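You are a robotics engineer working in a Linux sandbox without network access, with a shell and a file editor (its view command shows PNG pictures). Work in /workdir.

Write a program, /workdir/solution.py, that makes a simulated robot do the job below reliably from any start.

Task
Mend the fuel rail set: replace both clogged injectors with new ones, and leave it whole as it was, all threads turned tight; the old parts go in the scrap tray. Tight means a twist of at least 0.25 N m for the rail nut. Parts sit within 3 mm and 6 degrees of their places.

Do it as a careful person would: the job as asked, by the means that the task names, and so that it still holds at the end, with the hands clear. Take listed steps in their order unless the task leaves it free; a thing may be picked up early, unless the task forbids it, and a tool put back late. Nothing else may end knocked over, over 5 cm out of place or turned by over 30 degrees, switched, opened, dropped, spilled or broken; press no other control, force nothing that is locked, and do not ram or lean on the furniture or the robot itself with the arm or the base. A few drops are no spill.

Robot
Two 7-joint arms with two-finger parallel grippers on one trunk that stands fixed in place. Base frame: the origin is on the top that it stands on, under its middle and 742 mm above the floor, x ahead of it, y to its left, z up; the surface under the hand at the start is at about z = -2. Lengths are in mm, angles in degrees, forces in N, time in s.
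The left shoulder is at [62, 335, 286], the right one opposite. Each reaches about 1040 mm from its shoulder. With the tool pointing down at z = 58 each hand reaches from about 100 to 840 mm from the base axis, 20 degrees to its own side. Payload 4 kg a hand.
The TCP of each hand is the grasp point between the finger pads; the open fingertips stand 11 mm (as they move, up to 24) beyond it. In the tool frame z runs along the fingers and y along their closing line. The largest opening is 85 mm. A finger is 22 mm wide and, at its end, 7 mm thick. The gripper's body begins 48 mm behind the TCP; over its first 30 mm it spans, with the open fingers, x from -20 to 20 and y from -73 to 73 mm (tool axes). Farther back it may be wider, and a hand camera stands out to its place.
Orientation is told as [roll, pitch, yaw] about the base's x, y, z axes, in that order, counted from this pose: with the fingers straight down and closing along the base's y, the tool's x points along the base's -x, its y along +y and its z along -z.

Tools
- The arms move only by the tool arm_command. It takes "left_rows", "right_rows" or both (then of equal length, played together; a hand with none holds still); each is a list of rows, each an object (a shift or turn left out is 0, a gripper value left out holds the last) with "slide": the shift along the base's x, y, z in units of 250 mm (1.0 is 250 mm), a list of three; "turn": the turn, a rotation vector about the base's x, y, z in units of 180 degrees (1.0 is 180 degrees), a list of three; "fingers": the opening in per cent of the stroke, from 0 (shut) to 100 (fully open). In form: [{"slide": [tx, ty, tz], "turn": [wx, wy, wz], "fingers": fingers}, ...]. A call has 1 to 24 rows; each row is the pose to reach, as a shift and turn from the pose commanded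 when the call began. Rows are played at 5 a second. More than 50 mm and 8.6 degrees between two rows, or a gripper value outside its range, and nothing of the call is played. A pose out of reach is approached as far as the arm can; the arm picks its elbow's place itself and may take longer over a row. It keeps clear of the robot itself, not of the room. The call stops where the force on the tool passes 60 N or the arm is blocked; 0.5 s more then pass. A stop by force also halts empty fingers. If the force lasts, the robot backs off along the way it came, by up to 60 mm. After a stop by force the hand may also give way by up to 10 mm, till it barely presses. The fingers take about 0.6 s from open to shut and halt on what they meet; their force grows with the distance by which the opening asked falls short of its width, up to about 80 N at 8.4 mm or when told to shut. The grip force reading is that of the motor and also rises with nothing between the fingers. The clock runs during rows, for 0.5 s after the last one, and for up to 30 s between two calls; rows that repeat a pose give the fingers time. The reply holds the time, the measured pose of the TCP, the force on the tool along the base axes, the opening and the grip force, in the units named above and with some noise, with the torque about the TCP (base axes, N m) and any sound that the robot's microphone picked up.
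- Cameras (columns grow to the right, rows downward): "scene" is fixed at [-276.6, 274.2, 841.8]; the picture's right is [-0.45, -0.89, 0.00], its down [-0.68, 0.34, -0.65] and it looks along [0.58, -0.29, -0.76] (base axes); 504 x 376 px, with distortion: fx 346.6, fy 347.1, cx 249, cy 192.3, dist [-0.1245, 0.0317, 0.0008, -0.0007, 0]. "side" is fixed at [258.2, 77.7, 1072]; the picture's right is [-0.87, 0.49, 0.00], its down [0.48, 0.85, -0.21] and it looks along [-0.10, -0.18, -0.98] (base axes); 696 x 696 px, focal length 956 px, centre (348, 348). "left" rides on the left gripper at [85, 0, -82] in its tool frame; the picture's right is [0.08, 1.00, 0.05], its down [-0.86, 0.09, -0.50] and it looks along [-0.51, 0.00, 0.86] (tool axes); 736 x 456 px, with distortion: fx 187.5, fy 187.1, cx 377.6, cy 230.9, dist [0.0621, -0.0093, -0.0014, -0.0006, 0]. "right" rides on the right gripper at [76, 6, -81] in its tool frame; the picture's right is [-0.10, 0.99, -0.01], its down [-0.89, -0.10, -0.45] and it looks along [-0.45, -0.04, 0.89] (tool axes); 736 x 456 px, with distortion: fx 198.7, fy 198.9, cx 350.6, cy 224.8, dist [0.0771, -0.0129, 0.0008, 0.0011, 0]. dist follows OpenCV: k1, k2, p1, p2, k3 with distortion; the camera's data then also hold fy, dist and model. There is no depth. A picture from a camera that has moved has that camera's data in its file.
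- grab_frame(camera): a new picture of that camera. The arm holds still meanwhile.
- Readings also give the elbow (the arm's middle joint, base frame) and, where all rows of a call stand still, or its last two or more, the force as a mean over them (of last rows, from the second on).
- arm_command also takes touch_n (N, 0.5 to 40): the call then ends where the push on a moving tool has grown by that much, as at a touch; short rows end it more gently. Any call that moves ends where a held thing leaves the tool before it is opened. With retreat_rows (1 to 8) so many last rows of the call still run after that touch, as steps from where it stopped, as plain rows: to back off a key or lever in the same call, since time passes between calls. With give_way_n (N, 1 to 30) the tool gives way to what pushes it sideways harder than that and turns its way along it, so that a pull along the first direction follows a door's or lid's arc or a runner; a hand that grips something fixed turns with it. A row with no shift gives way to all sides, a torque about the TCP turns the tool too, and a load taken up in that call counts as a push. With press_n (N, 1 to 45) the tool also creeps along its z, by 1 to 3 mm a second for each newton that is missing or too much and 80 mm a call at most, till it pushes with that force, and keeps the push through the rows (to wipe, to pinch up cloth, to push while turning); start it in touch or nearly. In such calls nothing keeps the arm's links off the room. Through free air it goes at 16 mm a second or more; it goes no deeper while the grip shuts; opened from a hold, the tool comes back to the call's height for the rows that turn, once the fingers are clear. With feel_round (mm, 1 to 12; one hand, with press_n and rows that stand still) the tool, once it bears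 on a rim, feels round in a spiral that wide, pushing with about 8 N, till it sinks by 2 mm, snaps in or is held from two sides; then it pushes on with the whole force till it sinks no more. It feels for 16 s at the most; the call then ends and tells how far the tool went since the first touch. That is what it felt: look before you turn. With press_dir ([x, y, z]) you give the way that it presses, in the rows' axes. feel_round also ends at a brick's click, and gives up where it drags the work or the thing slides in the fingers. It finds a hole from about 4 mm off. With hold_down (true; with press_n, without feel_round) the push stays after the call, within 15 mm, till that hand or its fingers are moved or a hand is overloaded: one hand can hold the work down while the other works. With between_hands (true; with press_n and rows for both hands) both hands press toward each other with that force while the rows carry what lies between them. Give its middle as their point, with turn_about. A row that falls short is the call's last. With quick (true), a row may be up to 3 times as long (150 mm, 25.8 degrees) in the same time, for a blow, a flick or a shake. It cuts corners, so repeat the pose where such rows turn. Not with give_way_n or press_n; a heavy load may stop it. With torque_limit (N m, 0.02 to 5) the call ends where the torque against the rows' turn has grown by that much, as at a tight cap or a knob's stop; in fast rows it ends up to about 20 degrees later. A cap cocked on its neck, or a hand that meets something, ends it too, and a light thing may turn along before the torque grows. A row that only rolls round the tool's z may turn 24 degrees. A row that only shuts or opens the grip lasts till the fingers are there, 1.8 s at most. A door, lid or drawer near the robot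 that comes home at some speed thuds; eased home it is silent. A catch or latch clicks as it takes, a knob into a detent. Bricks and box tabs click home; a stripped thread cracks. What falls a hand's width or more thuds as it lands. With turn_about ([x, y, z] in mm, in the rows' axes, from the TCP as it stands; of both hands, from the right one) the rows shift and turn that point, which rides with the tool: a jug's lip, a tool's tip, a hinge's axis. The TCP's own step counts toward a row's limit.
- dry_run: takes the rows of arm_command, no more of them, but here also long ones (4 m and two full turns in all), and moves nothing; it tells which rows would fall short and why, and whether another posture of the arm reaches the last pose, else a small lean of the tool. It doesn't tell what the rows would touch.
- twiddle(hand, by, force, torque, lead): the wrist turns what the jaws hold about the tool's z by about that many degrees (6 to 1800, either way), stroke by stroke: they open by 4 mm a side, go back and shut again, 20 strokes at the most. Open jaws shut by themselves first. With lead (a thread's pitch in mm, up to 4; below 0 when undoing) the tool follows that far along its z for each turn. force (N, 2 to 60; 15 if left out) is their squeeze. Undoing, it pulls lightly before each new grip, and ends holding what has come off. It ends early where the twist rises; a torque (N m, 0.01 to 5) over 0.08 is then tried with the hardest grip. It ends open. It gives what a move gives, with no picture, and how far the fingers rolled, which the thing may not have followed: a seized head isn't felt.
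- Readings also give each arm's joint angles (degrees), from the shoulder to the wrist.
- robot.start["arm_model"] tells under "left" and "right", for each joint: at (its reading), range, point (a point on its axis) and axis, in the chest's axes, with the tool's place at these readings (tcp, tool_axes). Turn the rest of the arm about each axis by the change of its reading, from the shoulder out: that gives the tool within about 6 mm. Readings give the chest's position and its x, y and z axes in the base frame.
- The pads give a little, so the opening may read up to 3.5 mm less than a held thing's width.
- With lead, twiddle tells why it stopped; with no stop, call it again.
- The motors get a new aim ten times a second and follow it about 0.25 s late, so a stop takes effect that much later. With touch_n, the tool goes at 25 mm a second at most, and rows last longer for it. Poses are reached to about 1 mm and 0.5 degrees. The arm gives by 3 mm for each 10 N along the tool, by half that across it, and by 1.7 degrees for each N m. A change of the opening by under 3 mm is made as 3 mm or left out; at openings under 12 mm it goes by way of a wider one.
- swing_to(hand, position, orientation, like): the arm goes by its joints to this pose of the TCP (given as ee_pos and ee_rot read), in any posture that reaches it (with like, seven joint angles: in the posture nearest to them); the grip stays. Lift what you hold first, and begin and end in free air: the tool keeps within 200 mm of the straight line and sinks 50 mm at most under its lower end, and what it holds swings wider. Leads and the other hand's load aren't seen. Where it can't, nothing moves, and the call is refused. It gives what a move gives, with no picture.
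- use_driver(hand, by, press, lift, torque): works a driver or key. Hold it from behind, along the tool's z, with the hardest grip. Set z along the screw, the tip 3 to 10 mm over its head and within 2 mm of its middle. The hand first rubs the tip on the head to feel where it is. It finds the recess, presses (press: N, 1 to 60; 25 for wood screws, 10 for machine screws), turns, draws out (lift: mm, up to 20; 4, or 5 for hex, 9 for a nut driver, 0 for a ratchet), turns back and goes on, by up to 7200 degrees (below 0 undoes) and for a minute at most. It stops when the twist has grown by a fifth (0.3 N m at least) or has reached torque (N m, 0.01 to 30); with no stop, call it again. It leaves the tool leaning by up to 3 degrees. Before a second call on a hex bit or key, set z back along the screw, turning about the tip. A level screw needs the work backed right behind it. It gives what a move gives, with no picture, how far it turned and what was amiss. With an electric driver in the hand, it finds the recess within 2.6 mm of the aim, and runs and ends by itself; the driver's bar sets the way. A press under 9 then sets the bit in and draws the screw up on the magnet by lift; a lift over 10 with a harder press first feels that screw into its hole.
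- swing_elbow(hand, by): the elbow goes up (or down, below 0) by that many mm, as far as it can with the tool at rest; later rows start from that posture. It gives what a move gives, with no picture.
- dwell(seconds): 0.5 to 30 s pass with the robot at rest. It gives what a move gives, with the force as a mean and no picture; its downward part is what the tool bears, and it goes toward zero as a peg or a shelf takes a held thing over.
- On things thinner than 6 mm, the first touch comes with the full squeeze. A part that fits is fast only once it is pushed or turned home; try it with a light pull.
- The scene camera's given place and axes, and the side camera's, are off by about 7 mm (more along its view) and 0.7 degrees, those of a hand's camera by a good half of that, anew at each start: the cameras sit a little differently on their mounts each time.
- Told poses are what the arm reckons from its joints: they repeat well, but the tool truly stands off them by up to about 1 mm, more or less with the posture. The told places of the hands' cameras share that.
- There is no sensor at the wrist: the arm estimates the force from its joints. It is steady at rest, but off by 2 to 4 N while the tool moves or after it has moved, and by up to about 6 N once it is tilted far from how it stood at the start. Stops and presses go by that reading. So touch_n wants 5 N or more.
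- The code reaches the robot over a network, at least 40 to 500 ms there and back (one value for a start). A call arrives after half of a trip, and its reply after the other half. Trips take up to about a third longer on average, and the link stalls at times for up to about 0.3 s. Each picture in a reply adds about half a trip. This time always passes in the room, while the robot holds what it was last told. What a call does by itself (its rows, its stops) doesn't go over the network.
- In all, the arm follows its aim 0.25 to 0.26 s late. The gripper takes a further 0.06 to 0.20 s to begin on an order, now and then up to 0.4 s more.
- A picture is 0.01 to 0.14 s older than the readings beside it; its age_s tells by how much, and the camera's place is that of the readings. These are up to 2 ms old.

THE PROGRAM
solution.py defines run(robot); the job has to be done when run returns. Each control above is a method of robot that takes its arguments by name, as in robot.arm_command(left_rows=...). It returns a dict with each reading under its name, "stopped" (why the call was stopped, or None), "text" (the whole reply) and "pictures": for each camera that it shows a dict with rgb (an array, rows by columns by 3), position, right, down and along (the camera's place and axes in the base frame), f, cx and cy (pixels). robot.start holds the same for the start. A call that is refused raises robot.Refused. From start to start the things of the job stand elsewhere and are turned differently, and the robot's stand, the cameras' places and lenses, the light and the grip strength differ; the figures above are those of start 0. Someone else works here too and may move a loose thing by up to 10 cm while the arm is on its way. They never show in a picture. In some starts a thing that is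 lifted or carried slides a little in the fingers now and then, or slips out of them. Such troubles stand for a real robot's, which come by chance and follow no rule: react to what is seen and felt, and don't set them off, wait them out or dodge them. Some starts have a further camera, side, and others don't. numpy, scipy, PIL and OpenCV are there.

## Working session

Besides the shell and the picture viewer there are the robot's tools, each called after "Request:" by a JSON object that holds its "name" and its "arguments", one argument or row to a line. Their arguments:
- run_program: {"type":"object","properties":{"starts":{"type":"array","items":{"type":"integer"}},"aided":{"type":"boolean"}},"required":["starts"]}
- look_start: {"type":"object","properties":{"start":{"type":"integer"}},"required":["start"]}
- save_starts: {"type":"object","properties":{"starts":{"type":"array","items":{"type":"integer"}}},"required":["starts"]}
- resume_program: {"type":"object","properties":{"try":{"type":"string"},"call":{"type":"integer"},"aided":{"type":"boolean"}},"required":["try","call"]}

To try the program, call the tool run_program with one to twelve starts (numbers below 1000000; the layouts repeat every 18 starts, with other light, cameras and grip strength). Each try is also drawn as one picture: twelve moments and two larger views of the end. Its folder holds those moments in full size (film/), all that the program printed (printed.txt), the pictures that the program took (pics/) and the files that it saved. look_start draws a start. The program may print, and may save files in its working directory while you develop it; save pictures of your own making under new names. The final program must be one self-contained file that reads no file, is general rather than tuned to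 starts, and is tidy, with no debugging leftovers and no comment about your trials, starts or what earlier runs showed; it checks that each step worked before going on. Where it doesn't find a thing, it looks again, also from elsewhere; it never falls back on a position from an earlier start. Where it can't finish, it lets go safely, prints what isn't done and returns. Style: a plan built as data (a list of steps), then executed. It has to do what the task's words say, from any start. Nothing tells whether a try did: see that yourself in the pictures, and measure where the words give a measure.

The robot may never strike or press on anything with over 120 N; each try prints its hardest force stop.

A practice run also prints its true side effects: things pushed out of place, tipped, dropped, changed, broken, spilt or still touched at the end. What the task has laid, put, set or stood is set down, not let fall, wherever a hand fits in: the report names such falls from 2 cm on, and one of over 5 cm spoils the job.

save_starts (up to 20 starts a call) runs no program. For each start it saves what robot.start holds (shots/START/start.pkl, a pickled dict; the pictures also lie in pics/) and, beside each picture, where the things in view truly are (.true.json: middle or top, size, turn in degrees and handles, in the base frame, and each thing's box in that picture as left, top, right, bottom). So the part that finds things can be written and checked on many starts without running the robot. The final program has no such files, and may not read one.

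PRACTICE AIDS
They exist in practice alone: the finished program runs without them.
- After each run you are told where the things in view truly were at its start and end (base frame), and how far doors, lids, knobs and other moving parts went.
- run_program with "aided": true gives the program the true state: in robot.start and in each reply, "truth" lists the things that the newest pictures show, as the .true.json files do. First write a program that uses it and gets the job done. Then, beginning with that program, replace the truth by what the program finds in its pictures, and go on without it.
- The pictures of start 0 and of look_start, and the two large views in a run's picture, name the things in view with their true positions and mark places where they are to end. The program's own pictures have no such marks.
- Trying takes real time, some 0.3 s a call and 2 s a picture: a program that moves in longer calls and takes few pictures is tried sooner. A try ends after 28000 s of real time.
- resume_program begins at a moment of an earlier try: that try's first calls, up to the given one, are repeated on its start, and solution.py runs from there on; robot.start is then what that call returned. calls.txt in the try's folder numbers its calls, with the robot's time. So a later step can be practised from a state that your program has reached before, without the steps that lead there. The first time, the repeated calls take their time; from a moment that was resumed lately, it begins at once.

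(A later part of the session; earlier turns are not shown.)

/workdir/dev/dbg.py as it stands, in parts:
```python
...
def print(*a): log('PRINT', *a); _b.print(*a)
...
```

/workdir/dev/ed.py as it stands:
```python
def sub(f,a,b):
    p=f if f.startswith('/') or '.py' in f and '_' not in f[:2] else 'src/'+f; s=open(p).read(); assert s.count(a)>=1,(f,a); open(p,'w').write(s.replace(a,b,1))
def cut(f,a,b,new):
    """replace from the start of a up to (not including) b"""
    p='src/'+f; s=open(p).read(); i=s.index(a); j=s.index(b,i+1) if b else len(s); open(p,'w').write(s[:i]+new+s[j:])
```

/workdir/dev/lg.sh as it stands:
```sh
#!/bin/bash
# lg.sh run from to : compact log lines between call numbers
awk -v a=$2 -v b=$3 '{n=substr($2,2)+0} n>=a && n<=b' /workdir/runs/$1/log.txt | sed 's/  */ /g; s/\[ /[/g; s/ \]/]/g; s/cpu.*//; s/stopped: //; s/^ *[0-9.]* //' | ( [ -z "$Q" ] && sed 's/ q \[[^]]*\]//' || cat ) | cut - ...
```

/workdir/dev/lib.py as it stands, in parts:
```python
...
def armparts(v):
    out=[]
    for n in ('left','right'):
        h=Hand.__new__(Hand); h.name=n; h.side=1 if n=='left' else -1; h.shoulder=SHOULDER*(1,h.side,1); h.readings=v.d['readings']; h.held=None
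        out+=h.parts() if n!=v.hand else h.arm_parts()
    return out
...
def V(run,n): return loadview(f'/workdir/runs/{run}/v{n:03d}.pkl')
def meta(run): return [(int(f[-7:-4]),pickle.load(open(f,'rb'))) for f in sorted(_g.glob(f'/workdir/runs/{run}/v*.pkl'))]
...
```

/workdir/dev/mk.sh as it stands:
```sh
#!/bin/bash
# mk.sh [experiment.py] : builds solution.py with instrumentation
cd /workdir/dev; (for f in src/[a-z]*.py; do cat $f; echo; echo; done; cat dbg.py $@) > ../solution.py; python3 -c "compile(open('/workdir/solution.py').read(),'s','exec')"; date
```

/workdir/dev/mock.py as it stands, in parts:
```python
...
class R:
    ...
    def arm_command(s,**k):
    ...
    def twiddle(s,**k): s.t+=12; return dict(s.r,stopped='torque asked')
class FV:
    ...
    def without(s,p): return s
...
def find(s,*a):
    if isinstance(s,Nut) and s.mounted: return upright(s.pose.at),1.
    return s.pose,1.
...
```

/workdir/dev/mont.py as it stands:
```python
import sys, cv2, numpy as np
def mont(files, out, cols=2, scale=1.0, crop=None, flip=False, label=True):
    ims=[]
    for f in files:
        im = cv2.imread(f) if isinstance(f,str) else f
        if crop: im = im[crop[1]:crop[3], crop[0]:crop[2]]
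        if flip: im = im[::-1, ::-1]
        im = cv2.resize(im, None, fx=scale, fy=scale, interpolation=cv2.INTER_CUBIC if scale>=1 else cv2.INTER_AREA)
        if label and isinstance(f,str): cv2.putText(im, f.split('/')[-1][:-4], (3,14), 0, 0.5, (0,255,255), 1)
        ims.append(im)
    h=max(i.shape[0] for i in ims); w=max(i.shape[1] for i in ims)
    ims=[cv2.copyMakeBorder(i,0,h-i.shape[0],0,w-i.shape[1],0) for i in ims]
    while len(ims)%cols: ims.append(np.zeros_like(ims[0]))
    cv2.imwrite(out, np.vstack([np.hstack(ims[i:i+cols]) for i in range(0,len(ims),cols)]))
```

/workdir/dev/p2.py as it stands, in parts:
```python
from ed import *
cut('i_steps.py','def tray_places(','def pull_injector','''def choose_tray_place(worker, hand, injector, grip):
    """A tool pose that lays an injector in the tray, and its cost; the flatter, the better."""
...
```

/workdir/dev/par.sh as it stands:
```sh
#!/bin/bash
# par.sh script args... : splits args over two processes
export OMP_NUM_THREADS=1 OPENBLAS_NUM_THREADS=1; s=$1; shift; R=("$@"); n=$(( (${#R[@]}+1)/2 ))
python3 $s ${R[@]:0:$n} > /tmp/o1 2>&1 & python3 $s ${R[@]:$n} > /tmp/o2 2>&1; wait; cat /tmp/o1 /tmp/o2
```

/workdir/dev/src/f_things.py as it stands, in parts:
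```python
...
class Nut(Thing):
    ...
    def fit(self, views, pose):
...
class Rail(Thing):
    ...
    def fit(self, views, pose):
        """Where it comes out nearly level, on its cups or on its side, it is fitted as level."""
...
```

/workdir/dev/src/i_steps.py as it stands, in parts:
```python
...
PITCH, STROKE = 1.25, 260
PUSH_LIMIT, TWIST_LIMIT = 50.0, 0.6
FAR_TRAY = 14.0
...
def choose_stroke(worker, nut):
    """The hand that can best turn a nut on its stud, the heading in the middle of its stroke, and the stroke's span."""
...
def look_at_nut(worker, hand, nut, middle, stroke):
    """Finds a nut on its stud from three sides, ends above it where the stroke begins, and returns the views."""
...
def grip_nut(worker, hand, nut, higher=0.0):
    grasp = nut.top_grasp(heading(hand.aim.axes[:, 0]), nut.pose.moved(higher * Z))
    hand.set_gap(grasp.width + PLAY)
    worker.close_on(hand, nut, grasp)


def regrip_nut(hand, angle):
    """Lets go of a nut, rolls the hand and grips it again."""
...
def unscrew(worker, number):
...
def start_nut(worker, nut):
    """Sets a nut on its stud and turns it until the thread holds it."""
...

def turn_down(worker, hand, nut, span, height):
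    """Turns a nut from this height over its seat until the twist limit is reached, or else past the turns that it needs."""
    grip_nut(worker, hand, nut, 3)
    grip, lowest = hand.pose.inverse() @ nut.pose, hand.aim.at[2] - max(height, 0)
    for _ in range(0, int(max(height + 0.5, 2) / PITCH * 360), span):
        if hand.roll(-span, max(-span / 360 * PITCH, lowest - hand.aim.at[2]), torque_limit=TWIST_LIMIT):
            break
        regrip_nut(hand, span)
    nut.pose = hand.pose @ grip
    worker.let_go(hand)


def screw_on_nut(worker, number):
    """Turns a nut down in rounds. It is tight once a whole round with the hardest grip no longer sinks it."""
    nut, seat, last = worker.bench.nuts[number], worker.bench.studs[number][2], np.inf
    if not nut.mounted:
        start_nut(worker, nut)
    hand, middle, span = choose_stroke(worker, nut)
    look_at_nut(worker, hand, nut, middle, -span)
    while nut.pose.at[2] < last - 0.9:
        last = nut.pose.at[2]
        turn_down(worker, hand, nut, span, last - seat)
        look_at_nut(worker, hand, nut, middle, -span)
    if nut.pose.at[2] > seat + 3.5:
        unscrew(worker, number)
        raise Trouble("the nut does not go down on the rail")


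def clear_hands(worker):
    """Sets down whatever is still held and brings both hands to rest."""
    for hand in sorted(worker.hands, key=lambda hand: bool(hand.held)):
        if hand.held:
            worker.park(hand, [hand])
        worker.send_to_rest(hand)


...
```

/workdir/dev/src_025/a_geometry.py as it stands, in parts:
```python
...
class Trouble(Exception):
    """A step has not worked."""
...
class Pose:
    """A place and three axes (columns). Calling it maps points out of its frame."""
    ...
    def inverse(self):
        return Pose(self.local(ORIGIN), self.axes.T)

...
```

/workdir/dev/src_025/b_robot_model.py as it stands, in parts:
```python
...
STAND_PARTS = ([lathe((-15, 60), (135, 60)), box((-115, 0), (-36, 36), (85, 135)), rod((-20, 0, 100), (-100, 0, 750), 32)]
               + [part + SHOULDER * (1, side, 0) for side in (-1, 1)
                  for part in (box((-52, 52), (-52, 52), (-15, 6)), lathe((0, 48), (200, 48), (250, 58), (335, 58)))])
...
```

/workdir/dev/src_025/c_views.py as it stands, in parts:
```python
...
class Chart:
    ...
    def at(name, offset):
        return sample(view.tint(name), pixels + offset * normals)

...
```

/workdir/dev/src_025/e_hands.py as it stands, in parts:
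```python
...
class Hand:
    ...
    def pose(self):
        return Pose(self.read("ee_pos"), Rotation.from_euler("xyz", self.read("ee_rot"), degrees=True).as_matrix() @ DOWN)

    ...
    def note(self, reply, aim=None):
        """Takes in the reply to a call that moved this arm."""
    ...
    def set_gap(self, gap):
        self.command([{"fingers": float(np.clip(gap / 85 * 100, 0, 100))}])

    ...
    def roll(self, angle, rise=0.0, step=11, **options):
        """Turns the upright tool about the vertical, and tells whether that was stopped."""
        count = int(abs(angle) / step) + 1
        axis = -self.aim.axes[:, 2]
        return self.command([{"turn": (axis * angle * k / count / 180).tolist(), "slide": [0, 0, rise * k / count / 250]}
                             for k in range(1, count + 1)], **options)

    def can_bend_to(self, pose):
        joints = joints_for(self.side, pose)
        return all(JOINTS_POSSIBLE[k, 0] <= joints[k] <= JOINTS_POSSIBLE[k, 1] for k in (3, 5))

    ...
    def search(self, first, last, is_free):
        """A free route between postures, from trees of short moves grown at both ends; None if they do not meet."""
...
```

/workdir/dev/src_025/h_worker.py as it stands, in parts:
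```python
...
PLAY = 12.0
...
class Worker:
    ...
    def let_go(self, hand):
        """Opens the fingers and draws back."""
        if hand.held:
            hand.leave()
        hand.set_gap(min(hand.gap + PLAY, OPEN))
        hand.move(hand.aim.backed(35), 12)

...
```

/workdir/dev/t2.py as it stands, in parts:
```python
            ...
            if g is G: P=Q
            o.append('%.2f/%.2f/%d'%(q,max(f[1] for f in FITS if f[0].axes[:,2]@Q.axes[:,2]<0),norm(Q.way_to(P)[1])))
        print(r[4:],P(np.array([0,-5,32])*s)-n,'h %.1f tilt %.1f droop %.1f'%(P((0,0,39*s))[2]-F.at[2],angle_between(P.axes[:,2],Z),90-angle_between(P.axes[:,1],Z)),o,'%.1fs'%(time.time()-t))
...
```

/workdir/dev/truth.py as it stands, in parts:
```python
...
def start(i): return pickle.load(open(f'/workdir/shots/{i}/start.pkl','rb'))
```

```bash
cd /workdir/dev && grep -l crack ../runs/*/log.txt | head; for r in 026_start81 026_start73; do awk '/STEP screw the first/,/STEP bring/' ../runs/$r/log.txt | sed 's/  */ /g; s/q \[[^]]*\]//' | grep "roll<turn_down\|SEE nut find\|STEP" | cut -c1-150; done
```

```text
 802.1 #402 STEP screw the first rail nut on tight
 834.9 #416 SEE nut find match 1.00 [120.4 176.1 -1.5] yaw 0.0 tilt 0.0 cpu 0.6
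 894.5 #450 SEE nut find match 0.90 [247.3 259.3 129.9] yaw 0.0 tilt 0.0 cpu 0.2
 908.2 #456 L roll<turn_down<screw_on_nut [247.2 259.2 152.1] [ 0.1 -0.3 29.4] g 23.2 F [ 0 -1 0] T -0.16 
 922.8 #460 L roll<turn_down<screw_on_nut [247.2 259.2 151.2] [ 0.1 -0.3 29.5] g 22.9 F [ 0 -2 0] T -0.11 
 936.2 #464 L roll<turn_down<screw_on_nut [247.3 259.3 150.7] [ 0.1 -0.2 29.6] g 23.2 F [ 0 -1 -1] T 0.04 
 949.6 #468 L roll<turn_down<screw_on_nut [247.7 259.3 148.9] [ 0.3 -0.1 29.4] g 23.2 F [ 0 -1 0] T -0.05 
 963.2 #472 L roll<turn_down<screw_on_nut [247.5 259.4 148.6] [ 0.1 -0.4 29.3] g 22.9 F [ 0 -1 1] T -0.06 
 976.5 #476 L roll<turn_down<screw_on_nut [247.2 259.3 147.6] [ 0.2 0. 29.2] g 23.2 F [-2 -5 0] T 0.02 
 990.0 #480 L roll<turn_down<screw_on_nut [247.5 259.4 146.5] [ 0.3 -0.4 29.3] g 23.2 F [ 1 -2 -1] T -0.16 
1003.1 #484 L roll<turn_down<screw_on_nut [247.6 259.4 146. ] [ 0.1 -0.2 29.3] g 22.9 F [ 0 -1 0] T -0.26 
1016.5 #488 L roll<turn_down<screw_on_nut [247.2 259.2 144.7] [ 0.2 0. 29.1] g 23.2 F [-3 -4 2] T -0.19 
1026.9 #492 L roll<turn_down<screw_on_nut [248. 260.2 144.5] [ 0. -0.4 -124.1] g 23.2 F [ 0 -1 0] T -0.32  stopped in row 6 (left hand): the torque gr
1045.7 #504 SEE nut find match 0.89 [247.4 259.3 122.3] yaw 0.0 tilt 0.0 cpu 0.2
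1059.3 #509 L roll<turn_down<screw_on_nut [247.4 259.5 145.2] [-0.1 0.1 91.1] g 23.2 F [ 0 0 -1] T -0.26  stopped in row 20 (left hand): the torque gr
1078.1 #521 SEE nut find match 0.85 [247.5 259.4 122.3] yaw 0.0 tilt 0.0 cpu 0.2
1078.1 #521 STEP screw the second rail nut on tight
1091.9 #530 SEE nut find match 0.81 [ 445. -375.1 -2.4] yaw 0.0 tilt 0.0 cpu 0.4
1144.2 #561 SEE nut find match 0.88 [221.5 -35.7 130.1] yaw 0.0 tilt 0.0 cpu 0.2
1157.8 #567 R roll<turn_down<screw_on_nut [221.2 -35.4 152.2] [ -0.1 0.1 111.2] g 22.9 F [ 0 -1 0] T 0.21 
1170.9 #571 R roll<turn_down<screw_on_nut [221.3 -35.9 151.7] [ -0.2 0.3 111.2] g 23.2 F [ 2 -2 0] T 0.03 
1184.1 #575 R roll<turn_down<screw_on_nut [221.4 -35.7 150.6] [ -0.1 0.3 111.2] g 23.2 F [-1 -1 1] T 0.09 
1197.2 #579 R roll<turn_down<screw_on_nut [221.4 -36. 149.8] [ 0. 0.4 110.9] g 22.9 F [3 0 0] T 0.02 
1210.5 #583 R roll<turn_down<screw_on_nut [221.4 -35.9 148.5] [ -0.2 0.4 111.2] g 23.2 F [ 3 -1 0] T 0.17 
1223.7 #587 R roll<turn_down<screw_on_nut [221.6 -36. 147.6] [ 0. 0.4 111. ] g 23.2 F [ 1 -2 -1] T 0.15 
1236.8 #591 R roll<turn_down<screw_on_nut [221.3 -35.4 147.4] [ -0.1 0. 111.3] g 22.9 F [0 0 0] T -0.05 
1250.2 #595 R roll<turn_down<screw_on_nut [221.4 -35.6 146.5] [ -0.3 0. 111.2] g 23.2 F [ 0 0 -1] T -0.09 
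1263.4 #599 R roll<turn_down<screw_on_nut [221.5 -35.7 145.2] [ 0.1 0.3 111.1] g 23.2 F [ 2 -3 0] T 0.0 
1272.9 #603 R roll<turn_down<screw_on_nut [221.2 -35.3 145.2] [ -0.1 0.2 -34.3] g 23.2 F [-2 -1 0] T -0.06  stopped in row 6 (right hand): the torque 
1292.1 #615 SEE nut find match 0.81 [221.6 -35.4 122.6] yaw 0.0 tilt 0.0 cpu 0.3
1308.3 #620 R roll<turn_down<screw_on_nut [221.1 -35.2 144.4] [ -0.3 0.1 111.7] g 23.2 F [ 0 -1 2] T 0.33 
1324.7 #624 R roll<turn_down<screw_on_nut [221. -35. 144.1] [ -0.3 0.1 112. ] g 23.2 F [0 0 0] T 0.43 
1341.5 #628 R roll<turn_down<screw_on_nut [221.2 -35.3 143.4] [ -0.2 0.1 111.8] g 23.2 F [0 0 0] T 0.35 
1369.6 #643 SEE nut find match 0.80 [221.6 -35.4 122.5] yaw 0.0 tilt 0.0 cpu 0.2
1369.6 #643 STEP bring the hands clear
 793.6 #431 STEP screw the first rail nut on tight
 812.6 #443 SEE nut find match 0.92 [ 570.1 -275.8 -3. ] yaw 0.0 tilt 0.0 cpu 0.5
 858.5 #473 SEE nut find match 0.59 [197.6 231.7 129.6] yaw 0.0 tilt 0.0 cpu 0.2
 869.0 #478 R roll<turn_down<screw_on_nut [197.7 231.7 151.6] [ 0.1 0.2 126.2] g 22.7 F [0 2 1] T -0.04 
 878.7 #482 R roll<turn_down<screw_on_nut [197.4 231.9 151.4] [ 0.1 -0.1 126.2] g 23.7 F [0 0 0] T -0.06 
 888.4 #486 R roll<turn_down<screw_on_nut [197.7 231.6 150.6] [ 0.2 0.1 126.2] g 23.7 F [-1 0 0] T 0.05 
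 898.8 #490 R roll<turn_down<screw_on_nut [197.6 231.9 149.5] [ 0.1 0.1 126.1] g 22.7 F [0 0 0] T 0.0 
 909.3 #494 R roll<turn_down<screw_on_nut [197.2 232.2 148.9] [ 0. -0.2 125.8] g 23.7 F [-2 2 1] T -0.07 
 919.7 #498 R roll<turn_down<screw_on_nut [197.7 231.8 148.2] [ 0.2 0.1 126.4] g 23.7 F [0 0 0] T -0.03 
 930.1 #502 R roll<turn_down<screw_on_nut [197. 232.4 147.7] [ 0.1 -0.1 126.1] g 22.7 F [-2 2 -2] T -0.02 
 939.8 #506 R roll<turn_down<screw_on_nut [197.7 231.6 147.7] [ 0.1 -0.2 125.9] g 23.7 F [ 1 2 -1] T -0.08 
 949.7 #510 R roll<turn_down<screw_on_nut [197.4 232.2 147.1] [ 0. 0. 126.] g 23.7 F [-1 1 0] T 0.04 
 959.4 #514 R roll<turn_down<screw_on_nut [197.5 231.9 146.2] [ 0.1 -0.1 125.9] g 22.7 F [-2 3 -1] T -0.11 
 969.0 #518 R roll<turn_down<screw_on_nut [197.4 232. 145.8] [ 0.2 -0.1 126.3] g 23.7 F [0 1 0] T 0.05 
 978.9 #522 R roll<turn_down<screw_on_nut [197.3 232.1 144.8] [ 0.2 -0.2 126. ] g 23.7 F [-3 1 0] T 0.05 
 988.8 #526 R roll<turn_down<screw_on_nut [197.1 232. 144.4] [ 0.1 -0.1 126.1] g 22.7 F [-2 2 0] T 0.04 
 999.4 #530 R roll<turn_down<screw_on_nut [197.3 232. 143.9] [ 0.1 0. 126. ] g 23.7 F [1 0 0] T -0.04 
1010.7 #534 R roll<turn_down<screw_on_nut [198. 231.2 143.5] [ -0.2 0.1 126.7] g 23.7 F [0 0 1] T 0.24 
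1022.1 #538 R roll<turn_down<screw_on_nut [197.9 231.5 143.3] [ 0.1 0. 126.4] g 23.7 F [-1 1 -2] T 0.22 
1044.9 #553 SEE nut find match 0.60 [197.6 231.6 121.5] yaw 0.0 tilt 0.0 cpu 0.2
1057.5 #558 R roll<turn_down<screw_on_nut [197.4 231.9 144. ] [ -0.3 0.2 126.5] g 23.7 F [-2 0 0] T 0.23 
1069.1 #562 R roll<turn_down<screw_on_nut [197.6 231.6 143.6] [ -0.3 0.1 126.6] g 23.7 F [1 1 0] T 0.21 
1080.8 #566 R roll<turn_down<screw_on_nut [197.6 231.8 143.4] [ -0.2 0.3 126.9] g 23.7 F [1 2 0] T 0.2 
1093.4 #570 R roll<turn_down<screw_on_nut [197.6 231.5 143.4] [ -0.3 0.3 126.8] g 23.7 F [1 0 1] T 0.28 
1115.3 #585 SEE nut find match 0.58 [197.5 231.7 121.5] yaw 0.0 tilt 0.0 cpu 0.2
1115.3 #585 STEP screw the second rail nut on tight
1125.2 #591 SEE nut find match 1.00 [ 421.1 -175.2 -2.5] yaw 0.0 tilt 0.0 cpu 0.7
1170.0 #620 SEE nut find match 0.91 [230.5 -66. 130.1] yaw 0.0 tilt 0.0 cpu 0.2
1181.8 #625 R roll<turn_down<screw_on_nut [230.8 -66.7 152.1] [ 0. 0.6 107.4] g 23.7 F [ 0 -1 0] T -0.14 
1194.6 #629 R roll<turn_down<screw_on_nut [230.5 -66. 150.4] [ 0. 0.6 107.4] g 23.2 F [0 1 1] T -0.03 
1207.5 #633 R roll<turn_down<screw_on_nut [230.8 -66. 149.6] [ 0.1 0.4 107. ] g 23.7 F [0 1 0] T -0.13 
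1220.4 #637 R roll<turn_down<screw_on_nut [230.4 -66. 149.2] [ 0. 0.4 107.3] g 23.7 F [ 1 1 -1] T -0.1 
1233.2 #641 R roll<turn_down<screw_on_nut [230.4 -65.9 147.8] [ 0. 0.5 107. ] g 23.2 F [ 1 -1 0] T -0.02 
1246.0 #645 R roll<turn_down<screw_on_nut [230.7 -66.7 146.6] [ -0.2 0.4 107.2] g 23.2 F [ 1 -2 -1] T -0.13 
1259.0 #649 R roll<turn_down<screw_on_nut [230.7 -66.4 145.9] [ 0. 0.5 107.2] g 23.7 F [-1 1 1] T -0.13 
1273.1 #653 R roll<turn_down<screw_on_nut [230.5 -66. 144.8] [ 0. 0.4 107.4] g 23.2 F [0 1 0] T -0.04 
1286.0 #657 R roll<turn_down<screw_on_nut [230.5 -66. 144.1] [ 0. 0.4 107.4] g 23.2 F [0 1 0] T -0.05 
1300.9 #661 R roll<turn_down<screw_on_nut [230.4 -65.8 143.6] [ -0.2 0.2 107.9] g 22.7 F [0 0 1] T 0.35 
1317.8 #665 R roll<turn_down<screw_on_nut [230.5 -65.8 143.2] [ -0.2 0.5 107.8] g 22.7 F [1 2 0] T 0.15 
1345.4 #680 SEE nut find match 0.81 [230.6 -66.1 122.2] yaw 0.0 tilt 0.0 cpu 0.2
1360.4 #685 R roll<turn_down<screw_on_nut [230.7 -66.3 144.2] [ 0.1 0.1 107.7] g 22.7 F [ 1 2 -1] T 0.21 
1377.7 #689 R roll<turn_down<screw_on_nut [230.6 -66.5 143.4] [ -0.1 0.1 107.7] g 23.2 F [ 1 1 -1] T 0.08 
1392.4 #693 R roll<turn_down<screw_on_nut [230.9 -66.6 143.4] [ -0.2 0. 107.5] g 23.2 F [ 1 -1 0] T 0.09 
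1419.5 #708 SEE nut find match 0.82 [230.5 -66. 122.2] yaw 0.0 tilt 0.0 cpu 0.2
1419.5 #708 STEP bring the hands clear
```

```bash
cd /workdir/dev && sed -n '580,590p' ../runs/026_start73/calls.txt | cut -c1-160; ./lg.sh 026_start73 566 586 | tail -22; cat > e23.py <<'EOF'
# practice: how tight is the finished nut?
def run(robot):
    h = 'right'
    def yaws():
        r = robot.grab_frame(camera='scene'); r2 = robot.grab_frame(camera=h)
        return [(t['centre'], t['yaw']) for t in r2.get('truth', []) if t['name'] == 'rail nut']
    p = np.array(robot.start[h + '_ee_pos']); _b.print(p, robot.start[h + '_ee_rot'], yaws())
    d = np.array([197.5, 231.8, 144.0]) - p
    robot.arm_command(right_rows=[dict(fingers=45)])
    r = robot.arm_command(right_rows=[dict(slide=list(d * k / 4 / 250)) for k in (1, 2, 3, 4, 4)])
    for tq in (0.25, 0.3, 0.35, 0.4, 0.5):
        r = robot.twiddle(hand=h, by=60, torque=tq, lead=1.25, force=60)
        _b.print(tq, r[h + '_ee_rot'], [l for l in r['text'].split('\n') if not l.startswith(('left', 'right_', 'chest', 't:', 'right joints'))], yaws())
EOF
./mk.sh e23.py
```

```text
580 1109.4 s arm_command
581 1110.4 s arm_command
582 1110.5 s grab_frame
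583 1114.3 s arm_command
584 1115.3 s arm_command
585 1115.3 s grab_frame
586 1115.9 s dry_run
587 1119.9 s arm_command
588 1120.0 s grab_frame
589 1120.2 s dry_run
590 1125.2 s arm_command
#566 R roll<turn_down<screw_on_nut [197.6 231.8 143.4] [-0.2 0.3 126.9] g 23.7 F [1 2 0] T 0.2
#567 R set_gap<regrip_nut<turn_down [197.6 231.7 143.4] [-0.2 0.3 125.9] g 35.5 F [0 2 -1] T -0.04
#568 R roll<regrip_nut<turn_down [197.9 231.6 143.6] [0.1 0.1 -63.9] g 35.5 F [1 1 1] T -0.06
#569 R set_gap<regrip_nut<turn_down [197.9 231.6 143.8] [0.1 0.2 -64.] g 23.7 F [2 2 1] T -0.18
#570 R roll<turn_down<screw_on_nut [197.6 231.5 143.4] [-0.3 0.3 126.8] g 23.7 F [1 0 1] T 0.28
#571 R set_gap<regrip_nut<turn_down [197.5 231.6 143.6] [-0.2 0.1 126.2] g 35.5 F [0 0 -2] T -0.02
#572 R roll<regrip_nut<turn_down [197.4 231.4 144.2] [0.1 0.1 -63.6] g 35.5 F [-1 0 0] T -0.19
#573 R set_gap<regrip_nut<turn_down [198. 231.5 144.3] [0.1 0.2 -63.7] g 23.7 F [1 0 2] T -0.03
#574 R set_gap<let_go<turn_down [197.6 231.4 144.] [0.1 0.2 -63.7] g 35.2 F [0 0 0] T -0.18
#575 R follow<move<let_go [197.5 231.4 179.8] [0.1 0.2 -63.7] g 35.2 F [0 2 -2] T -0.21
#576 R set_gap<travel<travel [197.5 231.4 179.] [-0.2 -0.1 -63.7] g 85.1 F [1 2 -1] T 0.0
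#578 R follow<travel<travel [197.8 232.2 169.1] [0. -0.1 -148.9] g 85.1 F [0 1 1] T 0.03
#579 view 66 right look<look<look_at_nut
#580 R roll<look_at_nut<screw_on_nut [197.3 231.9 169.3] [-0.1 0.1 126.] g 85.1 F [-2 0 0] T 0.0
#581 R follow<move<look_at_nut [197.4 232. 169.4] [-0.1 0.1 126.3] g 85.1 F [-1 0 0] T 0.0
#582 view 67 right look<look<look_at_nut
#583 R roll<look_at_nut<screw_on_nut [197.7 231.5 169.] [0.4 0.1 -64.] g 85.1 F [0 1 -1] T -0.09
#584 R follow<move<look_at_nut [197.8 231.5 169.2] [0.3 0.2 -64.2] g 85.1 F [-1 1 -1] T -0.1
#585 view 68 right look<look<look_at_nut
#585 SEE nut find match 0.58 [197.5 231.7 121.5] yaw 0.0 tilt 0.0 
#585 STEP screw the second rail nut on tight
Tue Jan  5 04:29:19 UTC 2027
```

Request:
{"name": "resume_program", "arguments": {
  "try": "026_start73",
  "call": 585,
  "aided": true
}}

```text
start 73: the program ran to its end; ended at 1172 s after 19 calls; force stops 0; side effects: the hand isn't clear of inj nut; picture: runs/027_start73/film.png
truly, at the start (base frame, mm): fuel rail middle [214.0, 83.0, 107.0], turned -84.0 degrees; port injector middle [151.0, 166.0, -1.0], turned 65.0 degrees; port injector middle [206.0, 117.0, 63.0], turned -84.0 degrees; port injector middle [295.0, 261.0, -1.0], turned 97.0 degrees; port injector middle [221.0, -19.0, 63.0], turned -84.0 degrees; rail nut middle [197.0, 232.0, 125.0], turned -16.0 degrees; rail nut middle [231.0, -66.0, 123.0], turned 34.0 degrees; clogged injector middle [198.0, 185.0, 63.0], turned -84.0 degrees; clogged injector middle [213.0, 49.0, 63.0], turned -84.0 degrees; scrap tray inside top [255.0, -200.0, -6.0], turned 111.0 degrees; leaflet middle [501.0, 135.0, 121.0], turned -74.0 degrees; scrap tray middle [255.0, -200.0, 8.0],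 turned -69.0 degrees
truly, at the end (base frame, mm): fuel rail middle [214.0, 83.0, 107.0], turned -84.0 degrees; port injector middle [198.0, 185.0, 63.0], turned -83.0 degrees; port injector middle [206.0, 117.0, 63.0], turned -84.0 degrees; port injector middle [213.0, 49.0, 63.0], turned -83.0 degrees; port injector middle [221.0, -19.0, 63.0], turned -84.0 degrees; rail nut middle [197.0, 232.0, 122.0], turned 93.0 degrees; rail nut middle [422.0, -175.0, -2.0], turned 68.0 degrees; clogged injector middle [290.0, -176.0, 3.0], turned 28.0 degrees; clogged injector middle [225.0, -229.0, 3.0], turned 44.0 degrees; scrap tray inside top [255.0, -200.0, -6.0], turned 111.0 degrees; leaflet middle [501.0, 135.0, 121.0], turned -74.0 degrees
[197.8 231.4 169.2] [0.3, 0.2, -64.2] [([197.0, 232.0, 122.0], 94.0), ([422.0, -175.0, -2.0], 68.0)]
0.25 [0.2, 0.1, -73.6] ['fingers rolled: 2.0', 'strokes: 2', 'stopped: the twist at the wrist rose to the torque asked for'] [([197.0, 232.0, 122.0], 94.0), ([422.0, -175.0, -2.0], 68.0)]
0.3 [0.3, 0.2, -74.0] ['fingers rolled: 1.0', 'strokes: 2', 'stopped: the twist at the wrist rose to the torque asked for'] [([197.0, 232.0, 122.0], 94.0), ([422.0, -175.0, -2.0], 68.0)]
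0.35 [0.4, 0.1, -76.5] ['fingers rolled: 1.0', 'strokes: 2', 'stopped: the twist at the wrist rose to the torque asked for'] [([197.0, 232.0, 122.0], 94.0), ([422.0, -175.0, -2.0], 68.0)]
0.4 [0.3, 0.4, -136.3] ['fingers rolled: 60.0', 'strokes: 1'] [([197.0, 232.0, 122.0], 93.0), ([422.0, -175.0, -2.0], 68.0)]
0.5 [-0.1, 0.5, 163.9] ['fingers rolled: 60.0', 'strokes: 1'] [([197.0, 232.0, 122.0], 93.0), ([422.0, -175.0, -2.0], 68.0)]
```

```bash
cd /workdir/dev && cat > p3.py <<'EOF'
from ed import *
sub('e_hands.py','''    def can_bend_to(self, pose):''','''    def meets_twist(self, torque):
        """Tightens what the fingers grip a little further, and tells whether it resists with this torque."""
        self.note(self.robot.twiddle(hand=self.name, by=30, force=60, torque=torque))
        return "torque asked" in str(self.readings["stopped"])

    def can_bend_to(self, pose):''')
sub('i_steps.py','PUSH_LIMIT, TWIST_LIMIT = 50.0, 0.6','PUSH_LIMIT, TWIST_LIMIT, PROOF_TWIST = 50.0, 0.6, 0.3')
cut('i_steps.py','def turn_down(','def clear_hands','''def turn_down(worker, hand, nut, span, height):
    """Turns a nut from this height over its seat, to the twist limit or past the turns it needs. Tells whether it is tight."""
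    grip_nut(worker, hand, nut, 3)
    grip, lowest = hand.pose.inverse() @ nut.pose, hand.aim.at[2] - max(height, 0)
    for _ in range(0, int(max(height + 0.5, 2) / PITCH * 360), span):
        if hand.roll(-span, max(-span / 360 * PITCH, lowest - hand.aim.at[2]), torque_limit=TWIST_LIMIT):
            break
        regrip_nut(hand, span)
    nut.pose = hand.pose @ grip
    hand.set_gap(hand.gap + PLAY / 2)
    tight = hand.meets_twist(PROOF_TWIST)
    worker.let_go(hand)
    return tight


def screw_on_nut(worker, number):
    """Turns a nut down in rounds, until a round with the hardest grip no longer sinks it."""
    nut, seat, last = worker.bench.nuts[number], worker.bench.studs[number][2], np.inf
    if not nut.mounted:
        start_nut(worker, nut)
    hand, middle, span = choose_stroke(worker, nut)
    look_at_nut(worker, hand, nut, middle, -span)
    while nut.pose.at[2] < last - 0.9:
        last = nut.pose.at[2]
        tight = turn_down(worker, hand, nut, span, last - seat)
        look_at_nut(worker, hand, nut, middle, -span)
    if nut.pose.at[2] > seat + 3.5:
        unscrew(worker, number)
        raise Trouble("the nut does not go down on the rail")
    if not tight:
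        print(f"A rail nut is down, but the pads slip on it below {PROOF_TWIST} N m; it may not be tight.")


''')
EOF
python3 p3.py; grep -n "def meets_twist" -A4 src/e_hands.py
W=150 ./lg.sh 026_start76 335 353; awk '/STEP fit the first/,/STEP put the rail/' ../runs/026_start79/log.txt | sed 's/  */ /g' | grep "SEE\|heard" | cut -c1-150 | sed 's/q \[[^]]*\]//'
```

```text
230:    def meets_twist(self, torque):
231-        """Tightens what the fingers grip a little further, and tells whether it resists with this torque."""
232-        self.note(self.robot.twiddle(hand=self.name, by=30, force=60, torque=torque))
233-        return "torque asked" in str(self.readings["stopped"])
234-
#335 L follow<travel<travel [269. 194.7 117.5] [0.2 0. 20.2] g 85.2 F [1 -2 0] T 0.1
#336 view 47 left look<look_at_seat<look_at_seat
#336 SEE seat [196.6 162.2 70.3] yaw -80.2 tilt 0.0 home yaw -80.5
#336 STEP fit the second new injector
#338 L follow<travel<travel [101.5 170.1 107.7] [24.9 0. -0.4] g 85.2 F [0 -2 -3] T -0.04
#339 view 48 left look<look<look_at
#341 L follow<travel<travel [102.6 170.4 187.6] [-21.8 -12.2 151.5] g 85.2 F [2 -2 -4] T 0.1
#342 L follow<travel<travel [103.2 171.4 108.] [-21.9 12.4 -152.5] g 85.2 F [1 -1 -2] T 0.14
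#343 view 49 left look<look<look_at
#343 SEE injector find match 0.89 [111.8 224.6 6.7] yaw -23.3 tilt 89.4 
#345 L follow<travel<travel [370.2 539.2 380.4] [-0.1 -0.1 -120.1] g 85.2 F [1 -1 -2] T -0.02
#346 dry can_follow<travel<travel right hand would fall short: row 15, 16, 17 (row 15: the arm would meet the other arm; short by 7.0 mm and 2.0 degre
#347 dry can_follow<travel<travel right hand would fall short: row 15, 16, 17 (row 15: the arm would meet the other arm; short by 7.0 mm and 2.0 degre
#348 dry can_follow<travel<travel right hand would fall short: row 15, 16, 17 (row 15: the arm would meet the other arm; short by 7.0 mm and 2.0 degre
#349 dry can_follow<travel<travel right hand would fall short: row 18, 19, 20 (row 18: the arm would meet the other arm; short by 18.0 mm and 0.0 degr
#350 dry can_follow<travel<travel right hand would fall short: row 16 (row 16: the arm would meet the other arm; short by 9.0 mm and 1.0 degrees; anot
#351 dry can_follow<travel<travel right hand would fall short: row 16 (row 16: the arm would meet the other arm; short by 9.0 mm and 1.0 degrees; anot
#352 dry can_follow<travel<travel right hand would fall short: row 16 (row 16: the arm would meet the other arm; short by 9.0 mm and 1.0 degrees; anot
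#352 PRINT Trouble in the step 'fit the second new injector': the right arm finds no way to its place.
#352 STEP fit the second new injector
 538.2 #250 SEE injector find match 0.83 [346.3 341.9 3.3] yaw -160.7 tilt 90.0 cpu 0.8
 557.4 #258 SEE injector fit match 0.82 [346.5 341.8 3.1] yaw -145.0 tilt 87.5 cpu 0.1
 557.4 #258 SEE injector fit match 0.86 [347.4 340.3 -0.1] yaw -161.5 tilt 90.1 cpu 0.0
 586.2 #273 SEE injector fit match 0.87 [156. 84.9 334.8] yaw -45.6 tilt 36.9 cpu 0.1
 586.2 #273 SEE injector fit match 0.87 [156. 84.9 334.9] yaw -45.8 tilt 36.9 cpu 0.1
 586.2 #273 SEE injector fit match 0.87 [156. 84.9 334.8] yaw -45.5 tilt 37.0 cpu 0.1
 586.2 #273 SEE injector fit match 0.87 [156. 84.9 334.8] yaw -45.5 tilt 37.0 cpu 0.1
 586.2 #273 SEE injector fit match 0.87 [156. 84.9 334.8] yaw -45.5 tilt 37.0 cpu 0.1
 586.2 #273 SEE injector fit match 0.87 [156. 84.9 334.9] yaw -45.7 tilt 36.9 cpu 0.1
 586.2 #273 SEE injector fit match 0.87 [156. 84.9 334.8] yaw -45.4 tilt 37.0 cpu 0.1
 593.1 #278 SEE injector fit_in_hand [156. 85.8 336. ] yaw -41.7 tilt 37.0 grip [-0.7 -0. 74.6] chg [ 0.1 -0. -1.5] [-0. 0.1 -3.6] cpu 0.0
 595.9 #282 SEE injector fit_in_hand [156.4 85. 334.9] yaw -41.8 tilt 37.1 grip [-1.2 -0.6 75.9] chg [-0.4 -0.6 -0.2] [ 0.7 -0.3 -3.2] cpu 1.8
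 595.9 #282 SEE injector fit_in_hand [156.6 85.3 335. ] yaw -41.7 tilt 36.6 grip [-1.8 -0.6 75.6] chg [-0.6 -0. -0.3] [ 0. -0.6 -0.2] cpu 0.0
 610.2 #289 SEE injector fit_in_hand [239.8 139.1 96.2] yaw -75.5 tilt 0.1 grip [-1.6 -0.6 75.2] chg [-0.4 0. -0.7] [ 0. -0.4 -1.9] cpu 0.0
 623.6 #300 L shift<press<snap_in [243.6 139.9 111.3] [ 0.8 0. 22.4] g 12.4 F [-4 6 36] T -0.07  heard: snap
 633.0 #308 SEE seat [239.8 139.7 66.3] yaw -80.2 tilt 0.0 home yaw -77.6
 643.4 #315 SEE injector fit_in_hand [239.7 140.9 65.2] yaw -83.6 tilt 2.1 grip [-2.5 0. 77.4] chg [-2.1 0. 1.2] [-0.1 -2.2 3.6] cpu 0.1
 646.1 #316 L shift<lift<fit_new_injector [244.4 140. 130.4] [ 0.1 0.1 100. ] g 12.4 F [ 1 1 -2] T -0.22  heard: pop
 649.2 #320 SEE injector fit_in_hand [240.4 143. 91.3] yaw -85.9 tilt 4.9 grip [-5. -0. 80.2] chg [-4.6 -0. 4. ] [-0.3 -4.7 7.9] cpu 0.0
 662.9 #331 L shift<press<snap_in [244.2 140.6 112.6] [ -0.3 3. 106.9] g 12.4 F [-3 6 35] T -0.03  heard: snap
 674.7 #339 SEE seat [240. 139.2 66.3] yaw -73.3 tilt 0.0 home yaw -77.6
 686.9 #347 SEE injector fit_in_hand [239.8 140.2 65.8] yaw -75.9 tilt 1.9 grip [-1.9 -0. 77. ] chg [-2.1 -0. 0.5] [-0.1 -2.1 2.8] cpu 0.0
 689.6 #348 L shift<lift<fit_new_injector [244.7 141.5 130.8] [ -0.5 0.3 121.7] g 12.4 F [ 1 2 -2] T -0.18  heard: pop
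 693.0 #352 SEE injector fit_in_hand [238.8 140.4 94.2] yaw -79.6 tilt 2.3 grip [-2.1 0. 77.1] chg [-2.2 0. 0.7] [-0. -2.3 1.8] cpu 0.1
 704.3 #361 L shift<press<snap_in [244.3 140.7 112.7] [ -0.3 0.4 116.4] g 12.4 F [-4 4 31] T -0.17  heard: snap
 714.4 #368 SEE seat [239.9 139.6 66.3] yaw -78.4 tilt 0.0 home yaw -77.6
 742.9 #381 SEE injector find match 0.74 [185.3 172.7 5.1] yaw -147.4 tilt 87.4 cpu 0.8
 749.9 #385 SEE injector fit match 0.75 [185.2 172.6 5.6] yaw -149.2 tilt 87.9 cpu 0.1
 749.9 #385 SEE injector fit match 0.81 [186.3 170.7 3. ] yaw -154.6 tilt 89.5 cpu 0.0
 787.6 #404 SEE injector find match 0.84 [114.4 62.7 4.4] yaw -21.8 tilt 87.9 cpu 0.7
 796.3 #408 SEE injector fit match 0.84 [114.5 62.6 4.7] yaw -21.3 tilt 87.7 cpu 0.1
 796.3 #408 SEE injector fit match 0.87 [114.2 61.8 2.9] yaw -16.8 tilt 89.9 cpu 0.0
 823.8 #423 SEE injector fit match 0.75 [157. 20.3 351.3] yaw -33.6 tilt 55.1 cpu 0.1
 823.8 #423 SEE injector fit match 0.69 [158.6 19.6 352.1] yaw -23.6 tilt 55.0 cpu 0.1
 823.8 #423 SEE injector fit match 0.75 [156.9 20.2 351.2] yaw -32.2 tilt 55.2 cpu 0.1
 823.8 #423 SEE injector fit match 0.76 [157. 20.3 351.3] yaw -33.7 tilt 55.1 cpu 0.1
 823.8 #423 SEE injector fit match 0.70 [157.5 19.9 351.6] yaw -27.2 tilt 55.2 cpu 0.1
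 823.8 #423 SEE injector fit match 0.74 [156.9 20.2 351.3] yaw -31.9 tilt 55.2 cpu 0.1
 823.8 #423 SEE injector fit match 0.74 [157.3 20.1 351.5] yaw -30.4 tilt 55.2 cpu 0.1
 831.5 #428 SEE injector fit_in_hand [157.2 20.2 348.8] yaw -35.3 tilt 51.1 grip [-4.6 -0. 77.4] chg [-4.3 -0. 1.1] [-0.1 -4.5 2. ] cpu 0.0
 834.2 #432 SEE injector fit_in_hand [156.9 20.3 351.1] yaw -34.4 tilt 55.0 grip [-0.8 -1.3 76.4] chg [-0.6 -1.3 0. ] [ 1.3 -0.8 2.6] cpu 1.7
 834.2 #432 SEE injector fit_in_hand [157.9 20.1 348.7] yaw -35.0 tilt 50.5 grip [-5.7 -1.3 77.1] chg [-4.9 -0. 0.7] [-0. -5. 0.3] cpu 0.0
 848.4 #439 SEE injector fit_in_hand [270.3 8.7 94.3] yaw -78.4 tilt 3.1 grip [-3.6 -1.3 77. ] chg [-2.8 -0. 0.6] [-0. -2.9 0.6] cpu 0.0
 861.2 #449 L shift<press<snap_in [272.2 9. 111.8] [ 1.1 -1.6 15.4] g 12.4 F [-3 8 32] T -0.03  heard: snap
 869.9 #457 SEE seat [268.7 8.4 66.3] yaw -77.9 tilt 0.0 home yaw -77.6
```

```bash
cd /workdir/dev && awk '/STEP fit the first/,/STEP fit the second/' ../runs/026_start80/log.txt | sed 's/  */ /g' | grep "SEE\|heard" | sed 's/q \[[^]]*\]//' | cut -c1-150; grep -h "SEE nut find" ../runs/026_*/log.txt | awk '{for(i=1;i<=NF;i++) if($i=="match") print $(i+1)}' | sort | head -12 | tr '\n' ' '
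```

```text
 518.7 #248 SEE injector find match 0.78 [282.7 107.7 6.8] yaw -43.5 tilt 91.4 cpu 0.7
 529.3 #253 SEE injector fit match 0.74 [283.7 106.4 8.3] yaw -43.9 tilt 92.6 cpu 0.1
 529.3 #253 SEE injector fit match 0.81 [285.5 107.7 2.1] yaw -47.4 tilt 88.9 cpu 0.0
 598.9 #285 SEE injector find match 0.75 [427.8 143.6 2.3] yaw -58.1 tilt 84.0 cpu 0.8
 614.5 #292 SEE injector fit match 0.76 [427.2 143.5 5.1] yaw -101.2 tilt 90.8 cpu 0.1
 614.5 #292 SEE injector fit match 0.89 [426.8 143.7 4.5] yaw -99.5 tilt 90.5 cpu 0.1
 644.1 #307 SEE injector fit match 0.78 [272.9 6.5 317.8] yaw -77.5 tilt 15.2 cpu 0.1
 644.1 #307 SEE injector fit match 0.50 [276.7 9.1 319.5] yaw -71.7 tilt 16.7 cpu 0.1
 644.1 #307 SEE injector fit match 0.78 [273. 6.3 318. ] yaw -70.4 tilt 15.6 cpu 0.1
 644.1 #307 SEE injector fit match 0.78 [273. 5.8 318.1] yaw -63.8 tilt 15.9 cpu 0.1
 644.1 #307 SEE injector fit match 0.79 [273. 6.1 317.8] yaw -73.7 tilt 15.3 cpu 0.1
 644.1 #307 SEE injector fit match 0.78 [273.1 5.7 318.1] yaw -63.8 tilt 15.6 cpu 0.1
 644.1 #307 SEE injector fit match 0.65 [274.1 3.9 313.1] yaw -75.1 tilt 11.0 cpu 0.1
 649.8 #311 SEE injector fit_in_hand [273.7 7.2 319.2] yaw -69.0 tilt 15.6 grip [-2. -0. 74.] chg [-1.9 -0. -1.7] [ 0.1 -2. -4.4] cpu 0.0
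 652.4 #315 SEE injector fit_in_hand [272.1 6.1 318.5] yaw -69.9 tilt 15.4 grip [ 0.9 -0.1 74.7] chg [ 1.1 -0.1 -1. ] [ 0. 1.1 -3.6] cpu 1.9
 652.4 #315 SEE injector fit_in_hand [274.6 6.1 316.7] yaw -68.1 tilt 16.4 grip [-4.3 -0.1 76.2] chg [-5.2 -0. 1.5] [ 0.1 -5.5 -1.8] cpu 0.0
 663.1 #321 SEE injector fit_in_hand [ 302.3 -128.1 97.8] yaw -88.8 tilt 2.4 grip [-1.3 -0.1 73.4] chg [-2.3 -0. -1.3] [ 0. -2.4 -1. ] cpu 0.0
 670.8 #327 SEE injector fit_in_hand [ 303.7 -127.7 83.7] yaw -87.6 tilt 6.0 grip [-1.9 -0.1 73.6] chg [-2.9 -0. -1.1] [ 0. -3.1 -1.2] cpu 0.0
 685.9 #340 L shift<press<snap_in [ 304.4 -128.6 110.5] [-0.3 -3.7 -2.9] g 12.4 F [ 2 6 28] T -0.03  heard: snap
 694.7 #348 SEE seat [ 301.2 -128.4 67.7] yaw -86.0 tilt 0.0 home yaw -89.7
 715.5 #359 SEE injector fit_in_hand [ 301. -126.9 66.2] yaw -89.3 tilt 2.8 grip [-2.4 0. 77.5] chg [-2.7 0. 1.6] [-0.1 -2.9 3.4] cpu 0.0
 718.3 #360 R shift<lift<fit_new_injector [ 306.2 -127.2 132.6] [ -0.2 0.1 124.2] g 12.4 F [0 1 0] T -0.32  heard: pop
 721.3 #364 SEE injector fit_in_hand [ 300.9 -127.1 93.7] yaw -93.8 tilt 2.7 grip [-2.4 0. 78.4] chg [-2.7 0. 2.5] [-0.1 -2.8 4.3] cpu 0.0
 734.3 #375 R shift<press<snap_in [ 306.3 -127.7 113.8] [ -0.3 -0.5 121.5] g 12.4 F [-4 -4 33] T -0.07  heard: snap
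 743.2 #383 SEE seat [ 301.2 -128.2 67.7] yaw -89.3 tilt 0.0 home yaw -89.7
0.56 0.56 0.58 0.58 0.59 0.59 0.59 0.59 0.60 0.60 0.62 0.63 
```

```bash
cd /workdir/dev && cat > t27.py <<'EOF'
from lib import *
import sys
for r in sys.argv[1:]:
    M=[(n,d) for n,d in meta(r) if 'look_at_nut' in d['who']]
    out=[]
    for k in range(0,len(M)-2,3):
        if M[k+2][0]-M[k][0]!=2: continue
        vs=[V(r,n) for n,_ in M[k:k+3]]; vs=[v.without(armparts(v)+STAND_PARTS) for v in vs]; d=M[k][1]
        P=Pose(*d['bench'][2][1+('second' in d['tag'])][1]); nut=Nut(P,d['bench'][1])
        pose,m=nut.find(vs,nut.middle(),0,d['bench'][0][0][2])
        e=nut.fit(vs,pose)[1]
        out.append('%.2f/%.2f'%(m,e))
    print(r,*out)
EOF
./par.sh t27.py $(ls ../runs | grep "^02[356]_"); grep -h "SEE seat" ../runs/02[1-5]_*/log.txt | python3 -c "
import sys,re,numpy as np
e=[(float(m[1])-float(m[2])+180)%360-180 for m in (re.search(r'\] yaw (\S+) tilt.*\] yaw (\S+) tilt',l) for l in sys.stdin) if m]
print(len(e),np.mean(e),np.std(e),np.percentile(e,(0,2,98,100)))"
```

```text
023_start37 0.61/0.91 0.82/0.82 0.58/0.88 0.59/0.89 0.60/0.90 0.93/0.93 0.82/0.82 0.86/0.86
023_start38 0.98/0.98 0.86/0.86 0.97/0.97 0.98/0.98 0.95/0.95 0.88/0.88 0.81/0.82 0.83/0.83
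023_start40 0.59/0.89 0.90/0.90 0.62/0.93 0.61/0.91 0.59/0.89 0.93/0.93 0.84/0.84 0.86/0.86
023_start41 0.95/0.95 0.85/0.85 0.94/0.94 0.96/0.96 0.96/0.96 0.90/0.90 0.81/0.81 0.78/0.78
023_start42 0.93/0.92 0.82/0.82 0.95/0.95 0.92/0.92 0.95/0.95 0.84/0.83 0.76/0.76 0.79/0.79
023_start43 0.89/0.89 0.90/0.90 0.94/0.94 0.88/0.88 0.89/0.89 0.87/0.87 0.81/0.81 0.79/0.79
023_start44 0.93/0.93 0.84/0.84 0.32/0.48 0.37/0.49 0.27/0.51 0.22/0.49 0.91/0.91 0.79/0.80 0.83/0.83
023_start46 0.86/0.85 0.56/0.84 0.84/0.79 0.72/0.72 0.76/0.75 0.59/0.89 0.84/0.84 0.84/0.84
023_start47 0.80/0.80 0.80/0.80 0.86/0.86 0.82/0.82 0.80/0.80 0.79/0.79 0.74/0.74 0.74/0.74
023_start48 0.97/0.97 0.83/0.83 0.96/0.96 0.93/0.93 0.95/0.95 0.92/0.93 0.85/0.85 0.87/0.87
023_start51 0.89/0.89 0.79/0.79 0.92/0.92 0.88/0.88 0.82/0.82 0.89/0.89 0.80/0.80 0.75/0.75
023_start52 0.93/0.93 0.81/0.81 0.89/0.89 0.96/0.96 0.95/0.95 0.89/0.89 0.82/0.82 0.82/0.82
025_start54 0.80/0.80 0.84/0.84
025_start57 0.59/0.89 0.80/0.79 0.63/0.95 0.60/0.90 0.61/0.91
025_start58 0.63/0.95
025_start59 0.98/0.98 0.87/0.87 0.97/0.97 0.98/0.98 1.00/1.00 0.94/0.94 0.84/0.83 0.83/0.83
025_start60 0.93/0.93 0.84/0.84
025_start61 0.87/0.87 0.85/0.85
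025_start63 0.90/0.91
025_start64 0.91/0.91 0.64/0.64 0.94/0.94 0.88/0.88 0.89/0.88 0.77/0.77 0.73/0.73 0.69/0.69
025_start65 0.87/0.87 0.84/0.84
025_start66 0.96/0.96 0.82/0.82 0.93/0.93 0.96/0.96 0.96/0.96 0.93/0.93 0.82/0.82 0.83/0.83
026_start72 0.86/0.86 0.82/0.82 0.85/0.85 0.85/0.85 0.85/0.85 0.89/0.89 0.77/0.77 0.77/0.77
026_start73 0.60/0.91 0.84/0.84 0.59/0.88 0.60/0.90 0.58/0.88 0.91/0.91 0.81/0.81 0.82/0.82
026_start74 0.93/0.93 0.83/0.83 0.90/0.90 0.93/0.93 0.95/0.95 0.90/0.90 0.85/0.85 0.83/0.83
026_start75 0.59/0.88 0.77/0.77 0.62/0.92 0.59/0.88 0.59/0.89 0.84/0.84 0.76/0.76 0.76/0.76
026_start76 0.63/0.94 0.83/0.83 0.56/0.84 0.58/0.87 0.56/0.83 0.89/0.88 0.80/0.80 0.82/0.82
026_start77 0.88/0.88 0.79/0.79 0.89/0.89 0.86/0.86 0.85/0.86 0.86/0.86 0.77/0.77 0.79/0.79
026_start78 0.70/0.69 0.82/0.82 0.78/0.78 0.75/0.75 0.63/0.64 0.85/0.85 0.75/0.75 0.78/0.78
026_start79 0.88/0.88 0.86/0.86 0.90/0.90 0.86/0.87 0.89/0.89 0.87/0.87 0.77/0.77 0.80/0.80
026_start80 0.84/0.84 0.84/0.84 0.81/0.82 0.83/0.85 0.85/0.85 0.92/0.92 0.83/0.83 0.83/0.83
026_start81 0.90/0.90 0.85/0.85 0.90/0.90 0.89/0.89 0.85/0.85 0.88/0.87 0.81/0.81 0.80/0.80
78 0.3743589743589724 0.5457142807968433 [-1.    -0.846  1.592  1.9  ]
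```

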